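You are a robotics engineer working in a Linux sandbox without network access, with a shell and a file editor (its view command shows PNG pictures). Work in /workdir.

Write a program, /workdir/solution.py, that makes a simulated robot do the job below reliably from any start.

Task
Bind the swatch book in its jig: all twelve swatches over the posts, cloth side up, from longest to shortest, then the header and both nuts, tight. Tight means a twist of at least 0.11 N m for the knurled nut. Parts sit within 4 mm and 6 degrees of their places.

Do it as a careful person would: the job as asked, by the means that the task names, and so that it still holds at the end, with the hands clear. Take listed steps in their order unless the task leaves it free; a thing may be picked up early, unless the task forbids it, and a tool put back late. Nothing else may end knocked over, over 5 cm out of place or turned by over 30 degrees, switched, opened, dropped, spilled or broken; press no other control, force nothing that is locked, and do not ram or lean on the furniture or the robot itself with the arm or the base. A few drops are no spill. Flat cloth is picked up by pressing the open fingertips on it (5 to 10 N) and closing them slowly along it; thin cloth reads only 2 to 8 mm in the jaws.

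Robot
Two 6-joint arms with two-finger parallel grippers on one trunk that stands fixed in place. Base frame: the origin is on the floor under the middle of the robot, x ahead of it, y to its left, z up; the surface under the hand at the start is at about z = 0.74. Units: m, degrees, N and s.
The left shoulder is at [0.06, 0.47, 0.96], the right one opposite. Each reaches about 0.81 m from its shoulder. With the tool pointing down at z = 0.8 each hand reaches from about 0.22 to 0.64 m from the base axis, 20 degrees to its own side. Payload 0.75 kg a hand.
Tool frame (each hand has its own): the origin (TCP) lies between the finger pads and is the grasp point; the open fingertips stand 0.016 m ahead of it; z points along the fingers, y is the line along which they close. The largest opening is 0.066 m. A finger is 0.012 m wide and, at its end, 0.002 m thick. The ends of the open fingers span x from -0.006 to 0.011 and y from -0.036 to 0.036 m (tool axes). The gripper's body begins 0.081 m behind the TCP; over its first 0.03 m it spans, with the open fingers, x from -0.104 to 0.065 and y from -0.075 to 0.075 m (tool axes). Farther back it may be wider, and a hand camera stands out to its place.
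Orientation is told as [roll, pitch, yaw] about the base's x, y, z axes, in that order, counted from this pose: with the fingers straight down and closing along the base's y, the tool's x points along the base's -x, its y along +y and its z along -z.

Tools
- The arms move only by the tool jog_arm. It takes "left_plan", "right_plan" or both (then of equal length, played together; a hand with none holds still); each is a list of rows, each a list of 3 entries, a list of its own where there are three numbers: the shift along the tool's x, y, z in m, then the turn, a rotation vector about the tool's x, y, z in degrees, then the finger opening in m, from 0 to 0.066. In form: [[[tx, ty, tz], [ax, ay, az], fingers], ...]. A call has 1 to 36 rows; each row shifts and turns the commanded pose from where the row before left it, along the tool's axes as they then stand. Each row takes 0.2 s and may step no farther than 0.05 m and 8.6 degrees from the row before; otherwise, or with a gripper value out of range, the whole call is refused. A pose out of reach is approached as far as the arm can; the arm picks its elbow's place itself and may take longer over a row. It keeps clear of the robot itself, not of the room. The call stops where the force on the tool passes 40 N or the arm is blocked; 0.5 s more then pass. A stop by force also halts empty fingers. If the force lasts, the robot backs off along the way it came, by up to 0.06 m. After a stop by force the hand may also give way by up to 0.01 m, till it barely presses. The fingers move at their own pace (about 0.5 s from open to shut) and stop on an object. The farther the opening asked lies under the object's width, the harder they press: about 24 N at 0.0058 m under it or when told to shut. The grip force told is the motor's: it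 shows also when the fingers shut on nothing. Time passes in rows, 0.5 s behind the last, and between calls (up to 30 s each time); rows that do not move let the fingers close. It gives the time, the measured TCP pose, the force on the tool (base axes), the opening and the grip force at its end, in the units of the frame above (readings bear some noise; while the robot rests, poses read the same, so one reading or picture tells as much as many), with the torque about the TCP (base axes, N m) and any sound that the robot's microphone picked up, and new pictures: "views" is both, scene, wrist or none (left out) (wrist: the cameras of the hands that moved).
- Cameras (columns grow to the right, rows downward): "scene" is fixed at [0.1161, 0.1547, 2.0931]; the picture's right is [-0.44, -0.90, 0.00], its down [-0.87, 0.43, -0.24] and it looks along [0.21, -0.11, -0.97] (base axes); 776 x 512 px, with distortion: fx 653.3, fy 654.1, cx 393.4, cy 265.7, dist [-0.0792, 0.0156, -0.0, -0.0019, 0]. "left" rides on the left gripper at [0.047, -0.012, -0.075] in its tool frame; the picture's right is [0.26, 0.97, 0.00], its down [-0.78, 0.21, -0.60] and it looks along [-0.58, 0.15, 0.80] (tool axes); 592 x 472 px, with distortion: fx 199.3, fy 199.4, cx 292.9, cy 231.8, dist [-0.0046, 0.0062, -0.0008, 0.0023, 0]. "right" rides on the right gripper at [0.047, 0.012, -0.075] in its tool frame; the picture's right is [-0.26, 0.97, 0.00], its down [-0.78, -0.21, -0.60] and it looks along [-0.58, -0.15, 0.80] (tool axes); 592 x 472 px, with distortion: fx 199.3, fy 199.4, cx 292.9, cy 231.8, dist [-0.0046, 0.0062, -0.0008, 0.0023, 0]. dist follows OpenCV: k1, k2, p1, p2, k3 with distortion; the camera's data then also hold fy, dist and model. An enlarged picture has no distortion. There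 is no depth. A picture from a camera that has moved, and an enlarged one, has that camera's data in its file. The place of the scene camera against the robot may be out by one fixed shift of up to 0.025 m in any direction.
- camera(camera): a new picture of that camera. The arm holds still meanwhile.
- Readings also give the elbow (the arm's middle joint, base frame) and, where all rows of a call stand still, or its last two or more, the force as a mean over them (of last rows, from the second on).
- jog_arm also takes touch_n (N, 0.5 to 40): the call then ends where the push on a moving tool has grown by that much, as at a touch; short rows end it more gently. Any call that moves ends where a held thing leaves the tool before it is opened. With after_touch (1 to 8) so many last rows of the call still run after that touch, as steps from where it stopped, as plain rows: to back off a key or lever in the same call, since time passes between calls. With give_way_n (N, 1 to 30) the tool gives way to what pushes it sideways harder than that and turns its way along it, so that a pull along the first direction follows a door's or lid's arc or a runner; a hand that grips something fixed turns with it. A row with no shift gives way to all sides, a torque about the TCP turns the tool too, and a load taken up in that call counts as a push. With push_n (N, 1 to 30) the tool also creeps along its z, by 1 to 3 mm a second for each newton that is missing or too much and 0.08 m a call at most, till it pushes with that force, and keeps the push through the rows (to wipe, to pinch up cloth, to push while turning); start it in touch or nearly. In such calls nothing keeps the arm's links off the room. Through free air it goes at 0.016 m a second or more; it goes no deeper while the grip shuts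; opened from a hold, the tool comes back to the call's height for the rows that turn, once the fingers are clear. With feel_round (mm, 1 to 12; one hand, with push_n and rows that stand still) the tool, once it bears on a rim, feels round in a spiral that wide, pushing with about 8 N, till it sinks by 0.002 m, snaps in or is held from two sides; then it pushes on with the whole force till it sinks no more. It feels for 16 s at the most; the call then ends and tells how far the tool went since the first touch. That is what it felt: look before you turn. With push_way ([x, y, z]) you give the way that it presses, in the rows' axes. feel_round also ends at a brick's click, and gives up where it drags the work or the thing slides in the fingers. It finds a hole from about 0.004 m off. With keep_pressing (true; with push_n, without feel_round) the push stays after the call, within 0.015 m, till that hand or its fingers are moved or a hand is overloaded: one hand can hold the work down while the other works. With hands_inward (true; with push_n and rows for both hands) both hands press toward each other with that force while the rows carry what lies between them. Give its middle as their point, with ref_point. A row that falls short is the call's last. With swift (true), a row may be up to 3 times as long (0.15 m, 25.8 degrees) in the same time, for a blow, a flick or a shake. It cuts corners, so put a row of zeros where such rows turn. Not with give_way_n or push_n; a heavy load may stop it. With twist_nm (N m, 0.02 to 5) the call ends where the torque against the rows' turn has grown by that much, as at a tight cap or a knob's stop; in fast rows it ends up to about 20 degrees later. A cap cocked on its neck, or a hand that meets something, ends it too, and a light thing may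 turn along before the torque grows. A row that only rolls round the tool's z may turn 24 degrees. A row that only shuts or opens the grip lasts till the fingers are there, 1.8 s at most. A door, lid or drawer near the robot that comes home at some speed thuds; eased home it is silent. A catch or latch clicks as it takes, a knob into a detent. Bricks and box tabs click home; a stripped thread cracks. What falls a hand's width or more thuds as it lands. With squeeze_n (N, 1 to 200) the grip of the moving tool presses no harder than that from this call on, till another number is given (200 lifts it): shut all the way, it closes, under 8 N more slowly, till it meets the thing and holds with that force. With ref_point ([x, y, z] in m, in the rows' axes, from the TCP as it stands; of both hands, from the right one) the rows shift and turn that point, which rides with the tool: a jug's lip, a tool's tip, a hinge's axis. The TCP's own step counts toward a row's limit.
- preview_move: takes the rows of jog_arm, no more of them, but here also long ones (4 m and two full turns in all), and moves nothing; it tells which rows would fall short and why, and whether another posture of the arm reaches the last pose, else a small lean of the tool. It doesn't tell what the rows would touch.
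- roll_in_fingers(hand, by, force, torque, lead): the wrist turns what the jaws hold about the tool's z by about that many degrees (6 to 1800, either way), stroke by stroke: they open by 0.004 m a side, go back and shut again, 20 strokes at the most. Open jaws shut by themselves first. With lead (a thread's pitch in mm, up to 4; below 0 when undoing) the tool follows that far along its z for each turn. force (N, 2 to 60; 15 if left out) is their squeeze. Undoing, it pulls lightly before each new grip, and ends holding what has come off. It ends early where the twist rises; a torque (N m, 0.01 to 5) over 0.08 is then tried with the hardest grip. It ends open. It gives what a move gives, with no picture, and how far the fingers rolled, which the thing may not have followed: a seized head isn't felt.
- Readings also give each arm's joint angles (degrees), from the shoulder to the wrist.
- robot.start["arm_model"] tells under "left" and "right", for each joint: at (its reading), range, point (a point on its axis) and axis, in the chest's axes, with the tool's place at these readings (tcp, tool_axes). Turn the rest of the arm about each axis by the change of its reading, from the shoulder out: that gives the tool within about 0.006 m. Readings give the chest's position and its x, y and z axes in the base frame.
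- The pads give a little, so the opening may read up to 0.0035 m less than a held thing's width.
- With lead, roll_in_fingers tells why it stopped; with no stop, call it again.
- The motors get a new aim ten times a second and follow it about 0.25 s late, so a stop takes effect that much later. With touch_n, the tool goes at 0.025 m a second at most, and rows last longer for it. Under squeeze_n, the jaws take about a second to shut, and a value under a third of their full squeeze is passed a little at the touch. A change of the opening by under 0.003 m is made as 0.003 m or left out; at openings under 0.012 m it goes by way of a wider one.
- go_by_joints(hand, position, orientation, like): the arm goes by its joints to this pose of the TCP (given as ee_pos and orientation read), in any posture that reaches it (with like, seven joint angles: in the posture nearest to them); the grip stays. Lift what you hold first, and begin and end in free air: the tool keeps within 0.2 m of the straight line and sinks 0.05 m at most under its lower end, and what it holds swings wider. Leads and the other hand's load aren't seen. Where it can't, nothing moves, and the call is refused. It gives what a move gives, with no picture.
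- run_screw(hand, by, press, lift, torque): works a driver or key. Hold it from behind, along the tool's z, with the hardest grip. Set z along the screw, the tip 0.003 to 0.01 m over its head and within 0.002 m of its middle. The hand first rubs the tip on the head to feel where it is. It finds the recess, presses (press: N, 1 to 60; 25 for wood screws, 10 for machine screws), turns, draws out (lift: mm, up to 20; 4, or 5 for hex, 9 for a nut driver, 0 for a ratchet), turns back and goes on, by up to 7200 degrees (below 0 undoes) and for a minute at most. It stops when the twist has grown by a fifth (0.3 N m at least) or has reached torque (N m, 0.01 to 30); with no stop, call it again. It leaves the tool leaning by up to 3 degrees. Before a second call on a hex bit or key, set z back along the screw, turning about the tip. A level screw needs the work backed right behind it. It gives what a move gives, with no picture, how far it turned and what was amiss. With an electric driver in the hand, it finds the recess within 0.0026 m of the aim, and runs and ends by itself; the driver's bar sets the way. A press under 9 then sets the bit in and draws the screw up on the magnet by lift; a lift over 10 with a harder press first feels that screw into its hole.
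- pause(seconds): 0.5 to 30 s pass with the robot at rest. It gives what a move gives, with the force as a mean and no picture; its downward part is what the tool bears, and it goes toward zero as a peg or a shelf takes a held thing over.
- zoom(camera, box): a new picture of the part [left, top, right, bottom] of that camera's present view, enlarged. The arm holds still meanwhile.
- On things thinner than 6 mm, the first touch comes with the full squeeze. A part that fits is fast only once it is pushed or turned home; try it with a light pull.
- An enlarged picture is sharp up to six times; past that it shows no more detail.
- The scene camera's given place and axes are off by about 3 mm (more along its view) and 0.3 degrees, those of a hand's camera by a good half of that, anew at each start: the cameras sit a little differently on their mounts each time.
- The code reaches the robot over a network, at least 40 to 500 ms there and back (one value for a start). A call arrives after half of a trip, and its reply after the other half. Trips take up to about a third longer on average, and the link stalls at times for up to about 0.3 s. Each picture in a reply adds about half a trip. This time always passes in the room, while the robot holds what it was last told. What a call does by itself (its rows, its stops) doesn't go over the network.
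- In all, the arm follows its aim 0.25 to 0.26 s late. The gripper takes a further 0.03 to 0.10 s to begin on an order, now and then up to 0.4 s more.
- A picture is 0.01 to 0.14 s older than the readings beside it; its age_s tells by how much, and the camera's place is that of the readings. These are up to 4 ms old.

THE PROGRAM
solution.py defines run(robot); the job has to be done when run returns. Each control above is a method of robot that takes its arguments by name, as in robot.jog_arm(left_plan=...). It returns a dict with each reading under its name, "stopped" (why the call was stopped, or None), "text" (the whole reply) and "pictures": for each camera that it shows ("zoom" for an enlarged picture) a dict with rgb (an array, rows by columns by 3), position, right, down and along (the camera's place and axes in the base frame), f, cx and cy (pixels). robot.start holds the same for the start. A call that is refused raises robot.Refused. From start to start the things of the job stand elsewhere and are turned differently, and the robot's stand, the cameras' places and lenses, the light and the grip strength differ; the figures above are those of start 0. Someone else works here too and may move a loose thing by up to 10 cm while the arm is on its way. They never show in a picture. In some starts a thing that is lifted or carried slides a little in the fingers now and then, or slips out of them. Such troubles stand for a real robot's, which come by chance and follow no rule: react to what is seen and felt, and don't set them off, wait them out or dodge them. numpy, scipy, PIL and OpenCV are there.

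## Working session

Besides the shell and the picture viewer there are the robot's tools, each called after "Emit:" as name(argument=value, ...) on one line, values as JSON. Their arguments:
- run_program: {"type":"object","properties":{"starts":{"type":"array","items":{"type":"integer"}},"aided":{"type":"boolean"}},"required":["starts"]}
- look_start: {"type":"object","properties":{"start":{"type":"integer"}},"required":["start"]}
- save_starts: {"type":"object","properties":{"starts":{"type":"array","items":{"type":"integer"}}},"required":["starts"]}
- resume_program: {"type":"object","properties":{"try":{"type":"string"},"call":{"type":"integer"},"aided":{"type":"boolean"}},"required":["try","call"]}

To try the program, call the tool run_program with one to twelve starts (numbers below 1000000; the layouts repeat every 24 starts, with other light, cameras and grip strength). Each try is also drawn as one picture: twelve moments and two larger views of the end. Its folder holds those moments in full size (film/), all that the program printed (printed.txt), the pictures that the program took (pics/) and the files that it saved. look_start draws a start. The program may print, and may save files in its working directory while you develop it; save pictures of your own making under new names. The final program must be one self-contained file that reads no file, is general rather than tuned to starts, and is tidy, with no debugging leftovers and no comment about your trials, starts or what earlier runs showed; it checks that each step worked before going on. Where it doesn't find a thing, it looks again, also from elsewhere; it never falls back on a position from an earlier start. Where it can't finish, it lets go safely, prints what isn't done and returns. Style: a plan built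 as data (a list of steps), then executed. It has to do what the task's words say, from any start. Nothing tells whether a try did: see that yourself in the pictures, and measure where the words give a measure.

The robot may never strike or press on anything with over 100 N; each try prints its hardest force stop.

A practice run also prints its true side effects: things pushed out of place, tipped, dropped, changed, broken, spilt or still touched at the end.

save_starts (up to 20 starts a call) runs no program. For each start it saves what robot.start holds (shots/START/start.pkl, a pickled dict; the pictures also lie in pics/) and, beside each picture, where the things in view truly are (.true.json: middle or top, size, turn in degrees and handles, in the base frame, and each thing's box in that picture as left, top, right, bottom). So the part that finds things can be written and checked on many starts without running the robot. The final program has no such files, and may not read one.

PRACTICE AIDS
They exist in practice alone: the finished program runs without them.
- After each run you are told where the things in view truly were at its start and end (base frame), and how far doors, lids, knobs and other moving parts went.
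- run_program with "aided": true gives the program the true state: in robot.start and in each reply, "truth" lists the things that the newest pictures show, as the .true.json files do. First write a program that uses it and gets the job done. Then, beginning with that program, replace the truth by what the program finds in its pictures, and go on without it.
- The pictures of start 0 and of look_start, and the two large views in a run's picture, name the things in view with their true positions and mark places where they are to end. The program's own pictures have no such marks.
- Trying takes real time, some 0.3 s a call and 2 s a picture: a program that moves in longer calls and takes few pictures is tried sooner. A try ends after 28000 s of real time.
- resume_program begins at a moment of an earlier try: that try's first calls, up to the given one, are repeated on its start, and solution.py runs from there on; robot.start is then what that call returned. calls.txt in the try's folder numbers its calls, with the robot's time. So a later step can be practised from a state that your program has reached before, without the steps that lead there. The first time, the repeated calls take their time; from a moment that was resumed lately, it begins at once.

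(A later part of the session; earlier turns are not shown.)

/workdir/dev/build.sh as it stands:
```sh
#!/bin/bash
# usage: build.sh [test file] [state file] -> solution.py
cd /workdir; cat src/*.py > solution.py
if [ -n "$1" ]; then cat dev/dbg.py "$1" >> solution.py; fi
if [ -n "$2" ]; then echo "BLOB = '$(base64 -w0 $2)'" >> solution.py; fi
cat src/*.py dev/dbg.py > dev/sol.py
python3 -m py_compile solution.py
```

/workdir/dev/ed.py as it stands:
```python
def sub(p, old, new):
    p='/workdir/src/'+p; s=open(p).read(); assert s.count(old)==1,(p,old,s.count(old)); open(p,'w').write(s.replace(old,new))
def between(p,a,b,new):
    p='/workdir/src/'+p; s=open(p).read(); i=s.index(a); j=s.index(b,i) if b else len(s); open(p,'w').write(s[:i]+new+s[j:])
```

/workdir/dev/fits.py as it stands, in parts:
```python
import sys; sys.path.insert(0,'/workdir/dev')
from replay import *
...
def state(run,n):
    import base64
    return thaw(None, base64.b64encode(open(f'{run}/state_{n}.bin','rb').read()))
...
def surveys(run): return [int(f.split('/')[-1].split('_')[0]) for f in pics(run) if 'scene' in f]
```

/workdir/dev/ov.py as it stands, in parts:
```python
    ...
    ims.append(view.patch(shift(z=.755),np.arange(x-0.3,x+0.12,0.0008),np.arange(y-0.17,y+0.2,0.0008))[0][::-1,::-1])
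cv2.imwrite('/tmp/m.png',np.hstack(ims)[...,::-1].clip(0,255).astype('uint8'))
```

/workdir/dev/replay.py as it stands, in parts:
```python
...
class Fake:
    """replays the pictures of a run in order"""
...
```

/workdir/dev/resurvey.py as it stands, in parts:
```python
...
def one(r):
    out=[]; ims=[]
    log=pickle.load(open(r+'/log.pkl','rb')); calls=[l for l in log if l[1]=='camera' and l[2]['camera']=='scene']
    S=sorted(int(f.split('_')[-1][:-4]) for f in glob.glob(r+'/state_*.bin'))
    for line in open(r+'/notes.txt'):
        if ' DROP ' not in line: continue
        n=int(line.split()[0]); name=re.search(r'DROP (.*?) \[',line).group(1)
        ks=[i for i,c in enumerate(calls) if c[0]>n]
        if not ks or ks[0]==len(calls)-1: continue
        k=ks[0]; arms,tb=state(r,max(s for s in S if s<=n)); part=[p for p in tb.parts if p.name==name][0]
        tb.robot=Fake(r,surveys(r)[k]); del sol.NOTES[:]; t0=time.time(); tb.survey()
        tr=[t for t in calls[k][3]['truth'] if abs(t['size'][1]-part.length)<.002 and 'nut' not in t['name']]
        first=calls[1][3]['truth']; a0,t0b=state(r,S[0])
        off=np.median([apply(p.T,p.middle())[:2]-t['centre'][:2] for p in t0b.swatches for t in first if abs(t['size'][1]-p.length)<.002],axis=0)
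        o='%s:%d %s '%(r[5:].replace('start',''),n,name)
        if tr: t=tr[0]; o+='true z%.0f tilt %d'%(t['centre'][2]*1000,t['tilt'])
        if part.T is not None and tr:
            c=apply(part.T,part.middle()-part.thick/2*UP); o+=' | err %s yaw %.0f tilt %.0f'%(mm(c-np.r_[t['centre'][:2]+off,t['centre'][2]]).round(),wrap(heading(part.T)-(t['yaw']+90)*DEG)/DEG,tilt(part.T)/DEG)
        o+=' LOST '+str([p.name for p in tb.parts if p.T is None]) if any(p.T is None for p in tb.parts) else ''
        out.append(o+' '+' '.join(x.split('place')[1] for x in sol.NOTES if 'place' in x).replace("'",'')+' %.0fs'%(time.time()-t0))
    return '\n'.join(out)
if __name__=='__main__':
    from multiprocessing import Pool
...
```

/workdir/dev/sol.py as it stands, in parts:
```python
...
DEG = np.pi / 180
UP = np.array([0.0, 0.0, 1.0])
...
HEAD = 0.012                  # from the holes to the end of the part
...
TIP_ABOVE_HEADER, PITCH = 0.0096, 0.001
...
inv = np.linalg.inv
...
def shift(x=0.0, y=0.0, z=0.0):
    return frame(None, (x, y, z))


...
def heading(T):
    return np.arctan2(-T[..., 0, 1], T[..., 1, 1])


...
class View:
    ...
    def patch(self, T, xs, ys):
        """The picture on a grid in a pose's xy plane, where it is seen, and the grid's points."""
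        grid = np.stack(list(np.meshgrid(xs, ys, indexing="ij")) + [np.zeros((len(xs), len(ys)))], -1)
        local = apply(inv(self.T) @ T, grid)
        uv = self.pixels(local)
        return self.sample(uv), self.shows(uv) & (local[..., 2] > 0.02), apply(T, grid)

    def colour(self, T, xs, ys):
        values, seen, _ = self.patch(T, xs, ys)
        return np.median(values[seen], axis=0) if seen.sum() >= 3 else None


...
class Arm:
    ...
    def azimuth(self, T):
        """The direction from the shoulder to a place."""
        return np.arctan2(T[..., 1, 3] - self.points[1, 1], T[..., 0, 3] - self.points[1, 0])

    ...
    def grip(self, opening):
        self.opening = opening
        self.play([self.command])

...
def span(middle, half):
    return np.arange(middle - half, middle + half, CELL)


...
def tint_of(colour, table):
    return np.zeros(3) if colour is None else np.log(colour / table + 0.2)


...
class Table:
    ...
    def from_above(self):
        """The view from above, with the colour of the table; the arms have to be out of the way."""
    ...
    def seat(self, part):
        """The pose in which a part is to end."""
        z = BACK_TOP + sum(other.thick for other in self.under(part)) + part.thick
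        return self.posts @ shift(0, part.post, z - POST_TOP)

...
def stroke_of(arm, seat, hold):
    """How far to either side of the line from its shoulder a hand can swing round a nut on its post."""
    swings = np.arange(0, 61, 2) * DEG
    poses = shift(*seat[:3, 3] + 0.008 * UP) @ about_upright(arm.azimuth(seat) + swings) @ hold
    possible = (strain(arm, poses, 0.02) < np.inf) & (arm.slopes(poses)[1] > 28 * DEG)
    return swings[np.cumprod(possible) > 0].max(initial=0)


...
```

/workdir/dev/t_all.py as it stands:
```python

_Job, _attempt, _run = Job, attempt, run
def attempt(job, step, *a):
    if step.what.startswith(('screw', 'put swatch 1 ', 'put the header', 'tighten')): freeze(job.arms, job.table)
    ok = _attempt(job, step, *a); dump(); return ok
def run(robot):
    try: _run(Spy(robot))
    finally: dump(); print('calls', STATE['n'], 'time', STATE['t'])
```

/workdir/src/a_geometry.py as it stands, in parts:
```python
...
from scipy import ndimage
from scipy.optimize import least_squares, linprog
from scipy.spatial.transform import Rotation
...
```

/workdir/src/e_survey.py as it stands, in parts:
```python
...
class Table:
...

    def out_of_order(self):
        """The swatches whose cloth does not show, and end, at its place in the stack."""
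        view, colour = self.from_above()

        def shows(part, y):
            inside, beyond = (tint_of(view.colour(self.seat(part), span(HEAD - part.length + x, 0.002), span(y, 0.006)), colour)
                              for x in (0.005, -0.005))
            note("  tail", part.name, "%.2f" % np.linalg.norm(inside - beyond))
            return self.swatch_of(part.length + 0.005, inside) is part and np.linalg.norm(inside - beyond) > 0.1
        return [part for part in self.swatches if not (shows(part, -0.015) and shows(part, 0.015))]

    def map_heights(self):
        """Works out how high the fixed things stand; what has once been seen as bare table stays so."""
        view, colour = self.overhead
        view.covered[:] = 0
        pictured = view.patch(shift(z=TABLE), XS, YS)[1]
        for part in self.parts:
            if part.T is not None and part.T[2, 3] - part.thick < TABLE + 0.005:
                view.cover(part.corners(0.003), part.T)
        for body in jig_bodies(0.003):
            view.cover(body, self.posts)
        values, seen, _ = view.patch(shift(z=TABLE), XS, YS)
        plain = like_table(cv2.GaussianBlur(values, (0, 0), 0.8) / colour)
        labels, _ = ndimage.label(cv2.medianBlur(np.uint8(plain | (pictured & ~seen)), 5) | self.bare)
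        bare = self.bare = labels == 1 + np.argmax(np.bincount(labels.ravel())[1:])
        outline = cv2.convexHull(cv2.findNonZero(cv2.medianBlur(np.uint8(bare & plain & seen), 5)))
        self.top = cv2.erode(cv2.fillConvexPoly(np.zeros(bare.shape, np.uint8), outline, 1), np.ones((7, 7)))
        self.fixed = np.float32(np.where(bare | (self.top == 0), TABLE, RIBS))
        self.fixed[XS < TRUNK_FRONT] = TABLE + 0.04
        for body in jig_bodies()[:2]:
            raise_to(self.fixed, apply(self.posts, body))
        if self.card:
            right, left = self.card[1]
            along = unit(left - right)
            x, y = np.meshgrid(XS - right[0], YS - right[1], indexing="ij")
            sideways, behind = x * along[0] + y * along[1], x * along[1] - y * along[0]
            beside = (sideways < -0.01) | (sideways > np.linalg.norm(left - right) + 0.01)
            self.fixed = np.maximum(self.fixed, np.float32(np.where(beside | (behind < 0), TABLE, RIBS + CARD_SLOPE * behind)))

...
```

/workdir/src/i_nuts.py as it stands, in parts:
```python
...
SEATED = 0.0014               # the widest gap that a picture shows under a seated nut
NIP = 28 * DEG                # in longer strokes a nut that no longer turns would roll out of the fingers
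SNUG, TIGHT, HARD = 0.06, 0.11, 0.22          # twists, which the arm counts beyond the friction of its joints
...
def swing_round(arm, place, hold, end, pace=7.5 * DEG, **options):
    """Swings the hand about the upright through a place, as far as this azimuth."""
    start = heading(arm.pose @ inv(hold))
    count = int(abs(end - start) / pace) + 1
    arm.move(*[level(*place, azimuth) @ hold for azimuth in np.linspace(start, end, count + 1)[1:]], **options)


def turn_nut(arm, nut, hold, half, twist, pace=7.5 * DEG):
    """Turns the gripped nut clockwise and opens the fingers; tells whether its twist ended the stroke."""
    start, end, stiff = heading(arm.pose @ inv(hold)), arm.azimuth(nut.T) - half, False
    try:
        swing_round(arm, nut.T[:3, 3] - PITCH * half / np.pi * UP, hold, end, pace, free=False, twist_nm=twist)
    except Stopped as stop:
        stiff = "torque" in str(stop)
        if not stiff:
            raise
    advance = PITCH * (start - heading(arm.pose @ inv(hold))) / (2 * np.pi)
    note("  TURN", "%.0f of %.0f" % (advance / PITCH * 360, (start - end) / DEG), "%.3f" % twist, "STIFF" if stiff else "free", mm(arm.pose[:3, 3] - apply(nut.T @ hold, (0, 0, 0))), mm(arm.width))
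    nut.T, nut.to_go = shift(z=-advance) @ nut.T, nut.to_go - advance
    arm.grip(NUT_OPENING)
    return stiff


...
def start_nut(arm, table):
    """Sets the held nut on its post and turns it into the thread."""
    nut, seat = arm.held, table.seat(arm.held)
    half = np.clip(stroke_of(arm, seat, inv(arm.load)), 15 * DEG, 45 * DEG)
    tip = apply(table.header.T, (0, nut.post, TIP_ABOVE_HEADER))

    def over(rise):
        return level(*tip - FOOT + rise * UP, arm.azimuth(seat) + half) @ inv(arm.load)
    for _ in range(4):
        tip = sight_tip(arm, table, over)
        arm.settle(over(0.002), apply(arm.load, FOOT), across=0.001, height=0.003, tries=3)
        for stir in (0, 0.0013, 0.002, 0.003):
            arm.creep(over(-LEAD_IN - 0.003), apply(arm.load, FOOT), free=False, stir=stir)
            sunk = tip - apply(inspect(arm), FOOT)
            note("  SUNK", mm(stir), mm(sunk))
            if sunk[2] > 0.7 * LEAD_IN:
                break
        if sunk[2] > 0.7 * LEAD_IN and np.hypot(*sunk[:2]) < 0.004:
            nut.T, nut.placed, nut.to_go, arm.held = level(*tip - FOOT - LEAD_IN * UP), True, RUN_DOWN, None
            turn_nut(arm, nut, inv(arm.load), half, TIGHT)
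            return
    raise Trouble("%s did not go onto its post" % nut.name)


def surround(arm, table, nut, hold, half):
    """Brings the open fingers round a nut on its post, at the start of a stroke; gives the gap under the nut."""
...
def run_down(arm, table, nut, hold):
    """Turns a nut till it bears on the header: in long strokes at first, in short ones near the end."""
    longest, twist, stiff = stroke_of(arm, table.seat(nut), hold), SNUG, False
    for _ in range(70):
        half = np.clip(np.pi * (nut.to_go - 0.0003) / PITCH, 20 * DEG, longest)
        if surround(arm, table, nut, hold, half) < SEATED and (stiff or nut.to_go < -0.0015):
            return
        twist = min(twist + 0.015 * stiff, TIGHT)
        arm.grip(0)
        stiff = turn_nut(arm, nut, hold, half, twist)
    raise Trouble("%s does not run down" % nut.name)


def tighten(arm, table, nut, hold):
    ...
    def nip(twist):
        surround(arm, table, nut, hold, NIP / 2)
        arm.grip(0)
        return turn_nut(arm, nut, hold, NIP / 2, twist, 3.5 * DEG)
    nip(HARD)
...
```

```bash
cd /workdir && cat > /tmp/ck.py <<'EOF'
import sys; sys.path.insert(0,'/workdir/dev')
from fits import *
def one(r,verbose=False):
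    S=sorted(int(f.split('_')[-1][:-4]) for f in glob.glob(r+'/state_*.bin'))
    arms,tb=state(r,S[-1]); tb.robot=Fake(r,surveys(r)[-1]); view,colour=tb.from_above()
    M=[]
    for part in tb.swatches:
        for y in (-.015,.015):
            inside=tint_of(view.colour(tb.seat(part), span(HEAD-part.length+0.005,0.002), span(y,0.006)),colour)
            d=np.array([np.linalg.norm(inside-p.tint) for p in tb.swatches]); i=tb.swatches.index(part)
            M.append((i+1,d[i],np.delete(d,i).min(),inside,part.tint))
            if verbose: print(part.name,inside.round(2),part.tint.round(2),d.round(2))
    if verbose:
        x,y=tb.posts[:2,3]
        a=view.patch(shift(z=.775),np.arange(x-0.2,x+0.05,0.0005),np.arange(y-0.08,y+0.08,0.0005))[0][::-1,::-1]
        tb.robot=Fake(r,surveys(r)[1]); view,colour=tb.from_above()
        b=view.patch(shift(z=.755),np.arange(.2,.7,0.001),np.arange(-.4,.5,0.001))[0][::-1,::-1]
        cv2.imwrite('/tmp/m.png',np.hstack([a[:500],b[:500]])[...,::-1].clip(0,255).astype('uint8'))
    return M
if __name__=='__main__': one('runs/038_start125',True)
EOF
python3 /tmp/ck.py
```

```text
swatch 1 [-0.55 -0.47 -0.34] [-0.36 -0.27 -0.16] [0.33 0.99 1.14 1.52 1.73 1.18 1.34 1.32 1.31 1.88 1.89 2.15]
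swatch 1 [-0.52 -0.43 -0.3 ] [-0.36 -0.27 -0.16] [0.26 0.93 1.09 1.46 1.67 1.12 1.28 1.26 1.25 1.81 1.83 2.08]
swatch 2 [ 0.03 -0.14 -0.29] [ 0.23  0.08 -0.07] [0.43 0.36 0.52 0.87 1.12 0.74 1.16 1.14 0.95 1.36 1.34 1.65]
swatch 2 [ 0.09 -0.1  -0.26] [ 0.23  0.08 -0.07] [0.49 0.3  0.47 0.8  1.05 0.71 1.14 1.12 0.91 1.3  1.28 1.59]
swatch 3 [ 0.43 -0.32 -0.27] [ 0.54 -0.2  -0.17] [0.8  0.49 0.19 0.83 1.14 1.01 1.44 1.35 1.   1.34 1.35 1.66]
swatch 3 [ 0.45 -0.38 -0.33] [ 0.54 -0.2  -0.17] [0.83 0.57 0.26 0.89 1.2  1.08 1.51 1.42 1.07 1.41 1.42 1.73]
swatch 4 [ 0.62  0.27 -0.28] [0.62 0.43 0.01] [1.12 0.48 0.49 0.33 0.6  0.77 1.35 1.36 1.06 1.05 0.96 1.31]
swatch 4 [ 0.61  0.24 -0.39] [0.62 0.43 0.01] [1.12 0.53 0.5  0.45 0.7  0.83 1.43 1.44 1.15 1.17 1.08 1.43]
swatch 5 [ 0.64  0.66 -0.12] [0.62 0.73 0.11] [1.36 0.71 0.86 0.27 0.25 0.71 1.27 1.34 1.12 0.88 0.71 1.06]
swatch 5 [ 0.64  0.65 -0.18] [0.62 0.73 0.11] [1.36 0.71 0.86 0.3  0.3  0.72 1.3  1.37 1.15 0.94 0.76 1.11]
swatch 6 [-0.14  0.38 -0.06] [-0.03  0.52  0.06] [0.69 0.48 0.9  0.77 0.86 0.22 0.71 0.85 0.88 1.13 1.05 1.33]
swatch 6 [-0.17  0.37 -0.11] [-0.03  0.52  0.06] [0.67 0.5  0.91 0.8  0.89 0.26 0.75 0.89 0.92 1.17 1.1  1.37]
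swatch 7 [-0.42  0.35  0.48] [-0.39  0.48  0.6 ] [0.89 0.89 1.28 1.14 1.16 0.6  0.18 0.37 0.74 1.1  1.11 1.23]
swatch 7 [-0.47  0.37  0.48] [-0.39  0.48  0.6 ] [0.92 0.94 1.33 1.18 1.2  0.63 0.17 0.39 0.79 1.14 1.14 1.26]
swatch 8 [-0.31  0.06  0.6 ] [-0.25  0.19  0.76] [0.83 0.85 1.17 1.15 1.24 0.76 0.43 0.22 0.51 1.05 1.13 1.24]
swatch 8 [-0.38  0.04  0.6 ] [-0.25  0.19  0.76] [0.82 0.9  1.22 1.22 1.31 0.8  0.44 0.26 0.58 1.13 1.2  1.31]
swatch 9 [ 0.1  -0.09  0.53] [ 0.19 -0.02  0.65] [0.84 0.63 0.83 0.9  1.06 0.78 0.75 0.51 0.17 0.84 0.95 1.12]
swatch 9 [ 0.09 -0.12  0.54] [ 0.19 -0.02  0.65] [0.85 0.65 0.84 0.92 1.09 0.8  0.77 0.52 0.18 0.86 0.97 1.14]
swatch 10 [0.59 0.39 0.62] [0.63 0.52 0.75] [1.39 0.83 0.98 0.6  0.61 0.84 0.99 0.88 0.57 0.19 0.31 0.52]
swatch 10 [0.61 0.41 0.64] [0.63 0.52 0.75] [1.42 0.87 1.01 0.62 0.62 0.87 1.   0.9  0.6  0.15 0.29 0.49]
swatch 11 [0.57 0.59 0.47] [0.63 0.7  0.58] [1.42 0.82 1.02 0.49 0.39 0.73 0.98 0.96 0.74 0.29 0.16 0.5 ]
swatch 11 [0.58 0.6  0.47] [0.63 0.7  0.58] [1.42 0.83 1.02 0.49 0.39 0.73 0.98 0.97 0.75 0.29 0.16 0.5 ]
swatch 12 [0.64 0.82 0.93] [0.63 0.81 0.92] [1.84 1.32 1.51 1.   0.83 1.15 1.14 1.11 1.   0.36 0.37 0.02]
swatch 12 [0.65 0.83 0.94] [0.63 0.81 0.92] [1.85 1.32 1.51 1.01 0.84 1.15 1.15 1.12 1.01 0.37 0.38 0.03]
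```

View /tmp/m.png

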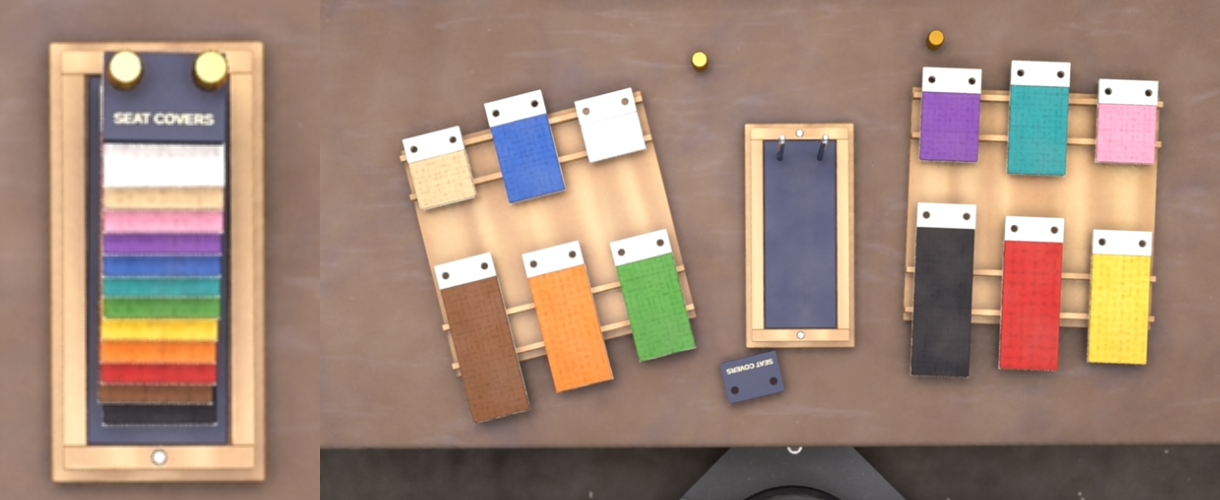

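```bash
cd /workdir && PYTHONPATH=dev python3 - <<'EOF'
from ed import *
between('e_survey.py','    def out_of_order(','    def map_heights(','''    def out_of_order(self):
        """The swatches whose cloth does not show, and end, at its place in the stack."""
        (view, colour), wrong = self.from_above(), False

        def tints(x, y):
            return np.array([tint_of(view.colour(self.seat(part), span(HEAD - part.length + x, 0.002), span(y, 0.006)), colour)
                             for part in self.swatches])
        for y in (-0.015, 0.015):
            inside, beyond = tints(0.005, y), tints(-0.005, y)
            places, owners = linear_sum_assignment(((inside[:, None] - [part.tint for part in self.swatches]) ** 2).sum(2))
            wrong |= (places != owners) | (np.linalg.norm(inside - beyond, axis=1) < 0.1)
        return [part for part, amiss in zip(self.swatches, wrong) if amiss]

''')
sub('a_geometry.py','import least_squares, linprog','import least_squares, linear_sum_assignment, linprog')
EOF
dev/build.sh dev/t_all.py; cat > /tmp/ck2.py <<'EOF'
import sys; sys.path.insert(0,'/workdir/dev')
from fits import *
for r in sorted(glob.glob('runs/03[3468]_start*')):
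    S=sorted(int(f.split('_')[-1][:-4]) for f in glob.glob(r+'/state_*.bin'))
    if not S: continue
    try:
        arms,tb=state(r,S[-1]); tb.robot=Fake(r,surveys(r)[-1]); print(r[5:],[p.name[7:] for p in tb.out_of_order()],end=' | ')
    except Exception as e: print(r,repr(e)[:60],end=' | ')
EOF
python3 /tmp/ck2.py
```

```text
033_start101 ['1', '2', '3', '4', '5', '6', '7', '8', '9', '10', '11', '12'] | runs/033_start103 IndexError('pop from empty list') | runs/033_start112 IndexError('pop from empty list') | runs/034_start92 IndexError('pop from empty list') | runs/034_start93 IndexError('pop from empty list') | runs/034_start94 IndexError('pop from empty list') | runs/034_start95 IndexError('pop from empty list') | 036_start116 [] | 036_start117 [] | 036_start118 [] | 036_start119 [] | 036_start120 [] | 036_start121 [] | 036_start122 [] | 036_start123 [] | 038_start124 [] | 038_start125 [] | 038_start126 [] | 038_start127 [] | 038_start128 [] | 038_start129 [] | 038_start130 [] | 038_start131 [] | 038_start132 [] | 038_start133 [] | 038_start134 [] | 038_start141 [] | 
```

```bash
cd /workdir && cat dev/judge.py | head -50; for s in 124 132; do echo == $s; grep -n -B6 -A12 "left the tool" runs/038_start$s/notes.txt | grep -v "    fit" | cut -c1-170; done
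```

```text
"""true end state of aided runs, from the last scene picture's truth"""
import sys, glob, pickle, numpy as np
for r in sorted(sum((glob.glob('/workdir/runs/'+g) for g in sys.argv[1:]),[])):
    log=pickle.load(open(r+'/log.pkl','rb'))
    tr=[l for l in log if l[1]=='camera' and l[2]['camera']=='scene'][-1][3].get('truth') or []
    flat=sorted([t for t in tr if 'swatch' in t['name'] or 'header' in t['name']],key=lambda t:-t['size'][1])
    def head(t):
        a=np.radians(t['yaw']+90); return np.array(t['centre'][:2])+(t['size'][1]/2-0.012)*np.array([np.cos(a),np.sin(a)])
    H=np.median([head(t) for t in flat[:4]],axis=0)
    bad=[t['name'] for i,t in enumerate(flat) if np.linalg.norm(head(t)-H)>0.003 or abs(t['foot_top_z'][0]-0.7548-0.005*i)>0.002 or t['tilt']>2]
    notes=open(r+'/notes.txt').read()
    print(r.split('/')[-1],len(flat),'BAD' if bad or len(flat)!=13 else 'ok',bad,[t['foot_top_z'][0] for t in tr if 'nut' in t['name']],'troubles',notes.count('!!!!'),'t',log[-1][3].get('time'))
== 124
149-140 t211   inspect [ 0.  -0.5  0. ] [ 0.1 -0.4 -0.5] at [397.9 -31.5 786.7] yaw -7.5 tilt [-0.3 -0.1] depth 5.5
151-143 t215   inspect [-0. -0.  0.] [-0.   0.1 -0. ] at [451.4 106.7 824.1] yaw 0.1 tilt [0.1 0.1] depth 5.6
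152-143 t215    post score 1.49 fall 47
153-143 t215    post score 1.34 fall 58
154-143 t215   posts [ 0.7 -0.5  0.7]
155:144 t218 !!!! Stopped('stopped in row 9 (left hand): the held thing left the tool; the commanded pose is now the measured one')
156-156 t226   place swatch 3 ['0.93/7', '0.98/27', '0.93/7', '0.98/27', '0.38/1', '0.35/28', '0.31/1', '0.32/28']
157-156 t226   moved swatch 3 False [468.  102.5 832.7] yaw 5.8 tilt [-26.3  -2.2]
158-156 t226 ==== STEP put swatch 3 over the posts 1
159-158 t246   stack swatch 3 [4.8 1.  3.8] [-3.9  0.1  3. ] [1.   1.   0.43 0.   1.  ] [0.   0.46 0.35 0.   0.  ]
160-158 t246   stack swatch 3 [1.8 1.2 7.5] [-3.4 -1.8  3.5] [1.   1.   0.42 0.   1.  ] [0.   0.51 0.28 0.   0.  ]
161-158 t246   stack swatch 3 [0.7 2.6 7.5] [-3.  -8.6  3.8] [1.  1.  0.4 0.  1. ] [0.   0.51 0.38 0.   0.  ]
162-158 t246   stack swatch 3 [-0.8  1.4 12.7] [-5.2  5.8  1.9] [1.   1.   0.42 0.   1.  ] [0.   0.49 0.56 0.   0.  ]
163-158 t246   stack swatch 3 [-2.5  2.4 11.7] [ -2.8 -10.1   3.9] [1.   1.   0.37 0.   1.  ] [0.   0.51 0.32 0.   0.  ]
164-158 t246   stack swatch 3 [ 2.4 -0.8 23.2] [-0.1 -2.3 -0.7] [1.   1.   0.47 0.   1.  ] [0.08 0.06 0.54 0.   0.  ]
165-158 t246   stack swatch 3 [ 1.1  1.3 23.8] [ -0.8 -11.2  -0.1] [1.   1.   0.43 0.   1.  ] [0.12 0.11 0.42 0.   0.  ]
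166-158 t246   stack swatch 3 [ 1.2 -1.1 25.9] [-0.9 -2.4 -0.4] [1.   1.   0.43 0.   1.  ] [0.08 0.09 0.54 0.   0.  ]
167-158 t246   stack swatch 3 [-1.8  2.4 27.3] [ -0.4 -12.9   0.7] [1.   1.   0.42 0.   1.  ] [0.12 0.14 0.24 0.   0.  ]
== 132
858-645 t1048   NUT [-0.2 -0.6 -0.1] to go 1.3  ([0.527, 0.091, 0.832], 175.0, 0)
859-645 t1048    settle 0 [-1.6  1.4  1.4] 0.1
860-646 t1049    settle 1 [-1.3  1.2 -0.1] 0.1
861-647 t1050    settle 2 [-0.3  0.5 -0.5] 0.1
862:649 t1057 !!!! Stopped('stopped in row 17 (left hand): the held thing left the tool; the commanded pose is now the measured one')
863-661 t1066 ==== STEP screw the left nut down 1
866-663 t1075   NUT [-1.1 -0.8  0.7] to go 0.3  ([0.527, 0.089, 0.832], 164.0, 0)
869-665 t1077   NUT [-0.5 -1.   0.3] to go 0.3  ([0.527, 0.089, 0.832], 164.0, 0)
870-665 t1077    settle 0 [ 0.9 -2.1  0.5] 0.0
871-666 t1078    settle 1 [-0.1  0.3 -0. ] 0.1
872-668 t1080   TURN 2 of 40 0.060 STIFF [-0.2  0.8  2.8] 15.6
```

```bash
cd /workdir && awk '/==== STEP screw the left nut down 0/,/==== STEP tighten the left/' runs/038_start132/notes.txt | grep "TURN\|STEP\|!!!!\|NUT\|SUNK\|LEG" | cut -c1-130 | head -50; for r in runs/038_start*; do echo -n "$r: "; awk '/STEP screw/{f=1} /STEP tighten/{f=0} f&&/TURN/{s=s" "$4; if($8=="STIFF") s=s"!"} /STEP tighten/{print substr(s,length(s)-38); s=""}' $r/notes.txt | tr '\n' '|'; echo; done
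```

```text
506 t740 ==== STEP screw the left nut down 0
506 t740 == LEG the left nut right cost 1.9 lean 48 [601.1  -4.5 756. ] yaw 0.0 tilt [-0. -0.] STOP [424. -20. 756.] yaw -0.0 tilt
523 t772 == LEG the left nut left cost 0.1 lean 21 [423.8 -18.3 756.4] yaw 0.0 tilt [0. 0.] 
538 t797   SUNK 0 [-0.6  0.2  3.1]
539 t801   TURN 90 of 90 0.110 free [ 1.   1.3 -0.3] 15.6
542 t806   NUT [0.9 0.4 6.6] to go 5.8  ([0.527, 0.09, 0.838], 93.0, 0)
545 t815   TURN 120 of 120 0.060 free [-1.4 -1.2 -1.9] 15.6
548 t821   NUT [ 0.7 -0.7  6.2] to go 5.4  ([0.527, 0.091, 0.838], -28.0, 0)
550 t828   TURN 120 of 120 0.060 free [-1.2 -1.1 -0.1] 16.0
553 t834   NUT [ 0.6 -0.4  5.9] to go 5.1  ([0.527, 0.091, 0.837], -147.0, 0)
555 t842   TURN 120 of 120 0.060 free [-1.2 -1.7  0.1] 16.0
558 t848   NUT [ 0.3 -0.8  5.7] to go 4.7  ([0.527, 0.091, 0.837], 90.0, 0)
560 t855   TURN 120 of 120 0.060 free [-1.2 -1.4 -0.2] 15.6
563 t861   NUT [ 0.4 -0.7  5.4] to go 4.4  ([0.527, 0.091, 0.837], -30.0, 0)
565 t868   TURN 120 of 120 0.060 free [0.3 0.  0.5] 16.0
568 t874   NUT [ 0.2 -0.9  5.1] to go 4.1  ([0.528, 0.091, 0.836], -149.0, 0)
571 t881   TURN 120 of 120 0.060 free [-1.4 -0.8 -0.4] 16.0
574 t887   NUT [-0.   0.   4.7] to go 3.7  ([0.528, 0.091, 0.836], 89.0, 0)
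576 t893   TURN 120 of 120 0.060 free [ 0.3 -0.8 -0.5] 15.6
579 t899   NUT [-0.7 -1.1  4.9] to go 3.4  ([0.529, 0.09, 0.836], -30.0, 0)
581 t906   TURN 120 of 120 0.060 free [-0.  -0.4 -0.1] 16.0
584 t912   NUT [ 0.1 -0.8  4. ] to go 3.3  ([0.529, 0.09, 0.835], -149.0, 0)
586 t920   TURN 120 of 120 0.060 free [-0.9  0.   0.9] 16.0
589 t926   NUT [-0.1 -0.8  3.7] to go 2.9  ([0.529, 0.091, 0.835], 88.0, 0)
591 t933   TURN 120 of 120 0.060 free [-0.5 -1.6  0.1] 15.6
594 t939   NUT [-0.7 -0.1  3.7] to go 2.6  ([0.529, 0.09, 0.835], -30.0, 0)
597 t947   TURN 120 of 120 0.060 free [-0.7 -0.4 -0.4] 16.0
600 t954   NUT [-0.2  0.2  2. ] to go 2.3  ([0.529, 0.091, 0.834], -149.0, 0)
602 t960   TURN 120 of 120 0.060 free [-0.7  0.3 -0.8] 16.0
605 t966   NUT [-0.1 -0.4  1.6] to go 1.9  ([0.529, 0.091, 0.834], 90.0, 0)
610 t976   TURN 121 of 120 0.060 free [-2.3 -0.8 -1. ] 15.6
613 t982   NUT [-0.4 -0.6  1.3] to go 1.6  ([0.528, 0.091, 0.834], -30.0, 0)
615 t988   TURN 121 of 120 0.060 free [-1.6 -1.1  0.6] 16.0
618 t994   NUT [-0.  -0.6  0.9] to go 1.2  ([0.527, 0.091, 0.833], -149.0, 0)
620 t1001   TURN 120 of 120 0.060 free [-0.6 -1.6  1.3] 15.6
623 t1007   NUT [-1.  -1.1  1.3] to go 0.9  ([0.528, 0.091, 0.833], 85.0, 0)
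626 t1015   TURN 120 of 120 0.060 free [ 0.2  0.1 -1.2] 15.6
629 t1020   NUT [-1.3 -0.9  1. ] to go 0.5  ([0.528, 0.09, 0.833], -30.0, 0)
631 t1026   TURN 84 of 84 0.060 free [ 0.1 -0.4  0.9] 15.6
634 t1031   NUT [-1.7 -1.   1.1] to go 0.3  ([0.528, 0.09, 0.833], -117.0, 0)
636 t1035   TURN 40 of 40 0.060 free [-0.3 -0.2 -0. ] 16.0
639 t1038   NUT [-2.7  0.8  2.7] to go 0.2  ([0.527, 0.091, 0.832], -157.0, 0)
642 t1044   TURN 40 of 40 0.060 free [-0.3  0.3  0.1] 16.0
645 t1048   NUT [-0.2 -0.6 -0.1] to go 1.3  ([0.527, 0.091, 0.832], 175.0, 0)
649 t1057 !!!! Stopped('stopped in row 17 (left hand): the held thing left the tool; the commanded pose is now the measured one')
661 t1066 ==== STEP screw the left nut down 1
663 t1075   NUT [-1.1 -0.8  0.7] to go 0.3  ([0.527, 0.089, 0.832], 164.0, 0)
665 t1077   NUT [-0.5 -1.   0.3] to go 0.3  ([0.527, 0.089, 0.832], 164.0, 0)
668 t1080   TURN 2 of 40 0.060 STIFF [-0.2  0.8  2.8] 15.6
673 t1085   NUT [-0.4 -0.5  0.3] to go 0.3  ([0.527, 0.091, 0.832], 164.0, 0)
runs/038_start124: 0 120 120 120 120 120 120 120 120 39 4!| 120 120 120 120 120 120 40 40 40 39 4!|
runs/038_start125:  120 121 121 121 120 120 40 40 40 40 3!|00 101 101 101 101 101 101 52 40 40 16!|
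runs/038_start126:  120 120 120 120 120 119 49 40 40 40 7!|20 119 120 120 120 46 40 40 40 39 40 8!|
runs/038_start127:  121 121 121 120 121 121 41 40 41 40 3!| 97 97 97 97 97 97 97 97 41 41 41 40 4!|
runs/038_start128: 0 100 100 99 100 100 100 65 40 40 39 3!| 120 120 121 120 120 120 74 40 41 40 3!|
runs/038_start129:  117 117 117 117 117 117 96 40 40 40 6!|96 96 97 96 97 97 96 66 41 41 40 40 16!|
runs/038_start130: 117 117 117 117 117 117 95 41 41 41 15!| 97 97 97 97 97 97 40 40 41 41 40 40 5!|
runs/038_start131:  120 120 120 120 120 112 40 40 40 39 5!| 120 120 120 120 120 120 41 40 40 40 3!|
runs/038_start132: 120 120 120 121 121 120 120 84 40 40 2!| 121 120 120 121 121 121 40 40 40 40 4!|
runs/038_start133: 21 121 122 121 121 121 121 52 41 40 36!|97 97 97 97 97 97 97 96 96 40 40 41 18!|
runs/038_start134: 4 104 104 104 104 104 104 104 104 88 2!| 121 120 121 120 119 120 40 40 40 40 3!|
runs/038_start141:  120 120 120 120 120 120 41 40 40 40 5!|121 121 121 121 121 121 41 41 41 40 19!|
```

```bash
cd /workdir && PYTHONPATH=dev python3 - <<'EOF'
from ed import *
sub('i_nuts.py','''def turn_nut(arm, nut, hold, half, twist, pace=7.5 * DEG):
    """Turns the gripped nut clockwise and opens the fingers; tells whether its twist ended the stroke."""
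    start, end, stiff = heading(arm.pose @ inv(hold)), arm.azimuth(nut.T) - half, False
    try:
        swing_round(arm, nut.T[:3, 3] - PITCH * half / np.pi * UP, hold, end, pace, free=False, twist_nm=twist)
''','''def turn_nut(arm, nut, hold, angle, twist, pace=7.5 * DEG):
    """Turns the gripped nut clockwise and opens the fingers; tells whether its twist ended the stroke."""
    start, stiff = heading(arm.pose @ inv(hold)), False
    try:
        swing_round(arm, nut.T[:3, 3] - PITCH * angle / (2 * np.pi) * UP, hold, start - angle, pace, free=False, twist_nm=twist)
''')
sub('i_nuts.py','(start - end) / DEG','angle / DEG')
sub('i_nuts.py','turn_nut(arm, nut, inv(arm.load), half, TIGHT)','turn_nut(arm, nut, inv(arm.load), 2 * half, TIGHT)')
sub('i_nuts.py','turn_nut(arm, nut, hold, NIP / 2, twist, 3.5 * DEG)','turn_nut(arm, nut, hold, NIP, twist, 3.5 * DEG)')
sub('i_nuts.py','''    longest, twist, stiff = stroke_of(arm, table.seat(nut), hold), SNUG, False
    for _ in range(70):
        half = np.clip(np.pi * (nut.to_go - 0.0003) / PITCH, 20 * DEG, longest)
        if surround(arm, table, nut, hold, half) < SEATED and (stiff or nut.to_go < -0.0015):
            return
        twist = min(twist + 0.015 * stiff, TIGHT)
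        arm.grip(0)
        stiff = turn_nut(arm, nut, hold, half, twist)
''','''    def stroke(longest):
        return np.clip(2 * np.pi * (nut.to_go - 0.0003) / PITCH, 40 * DEG, longest)
    twist, stiff = SNUG, False
    for _ in range(70):
        planned = stroke(2 * stroke_of(arm, table.seat(nut), hold))
        if surround(arm, table, nut, hold, planned / 2) < SEATED and (stiff or nut.to_go < -0.0015):
            return
        twist = min(twist + 0.015 * stiff, TIGHT)
        arm.grip(0)
        stiff = turn_nut(arm, nut, hold, stroke(planned), twist)
''')
EOF
dev/build.sh dev/t_all.py
```

```text
(no output)
```

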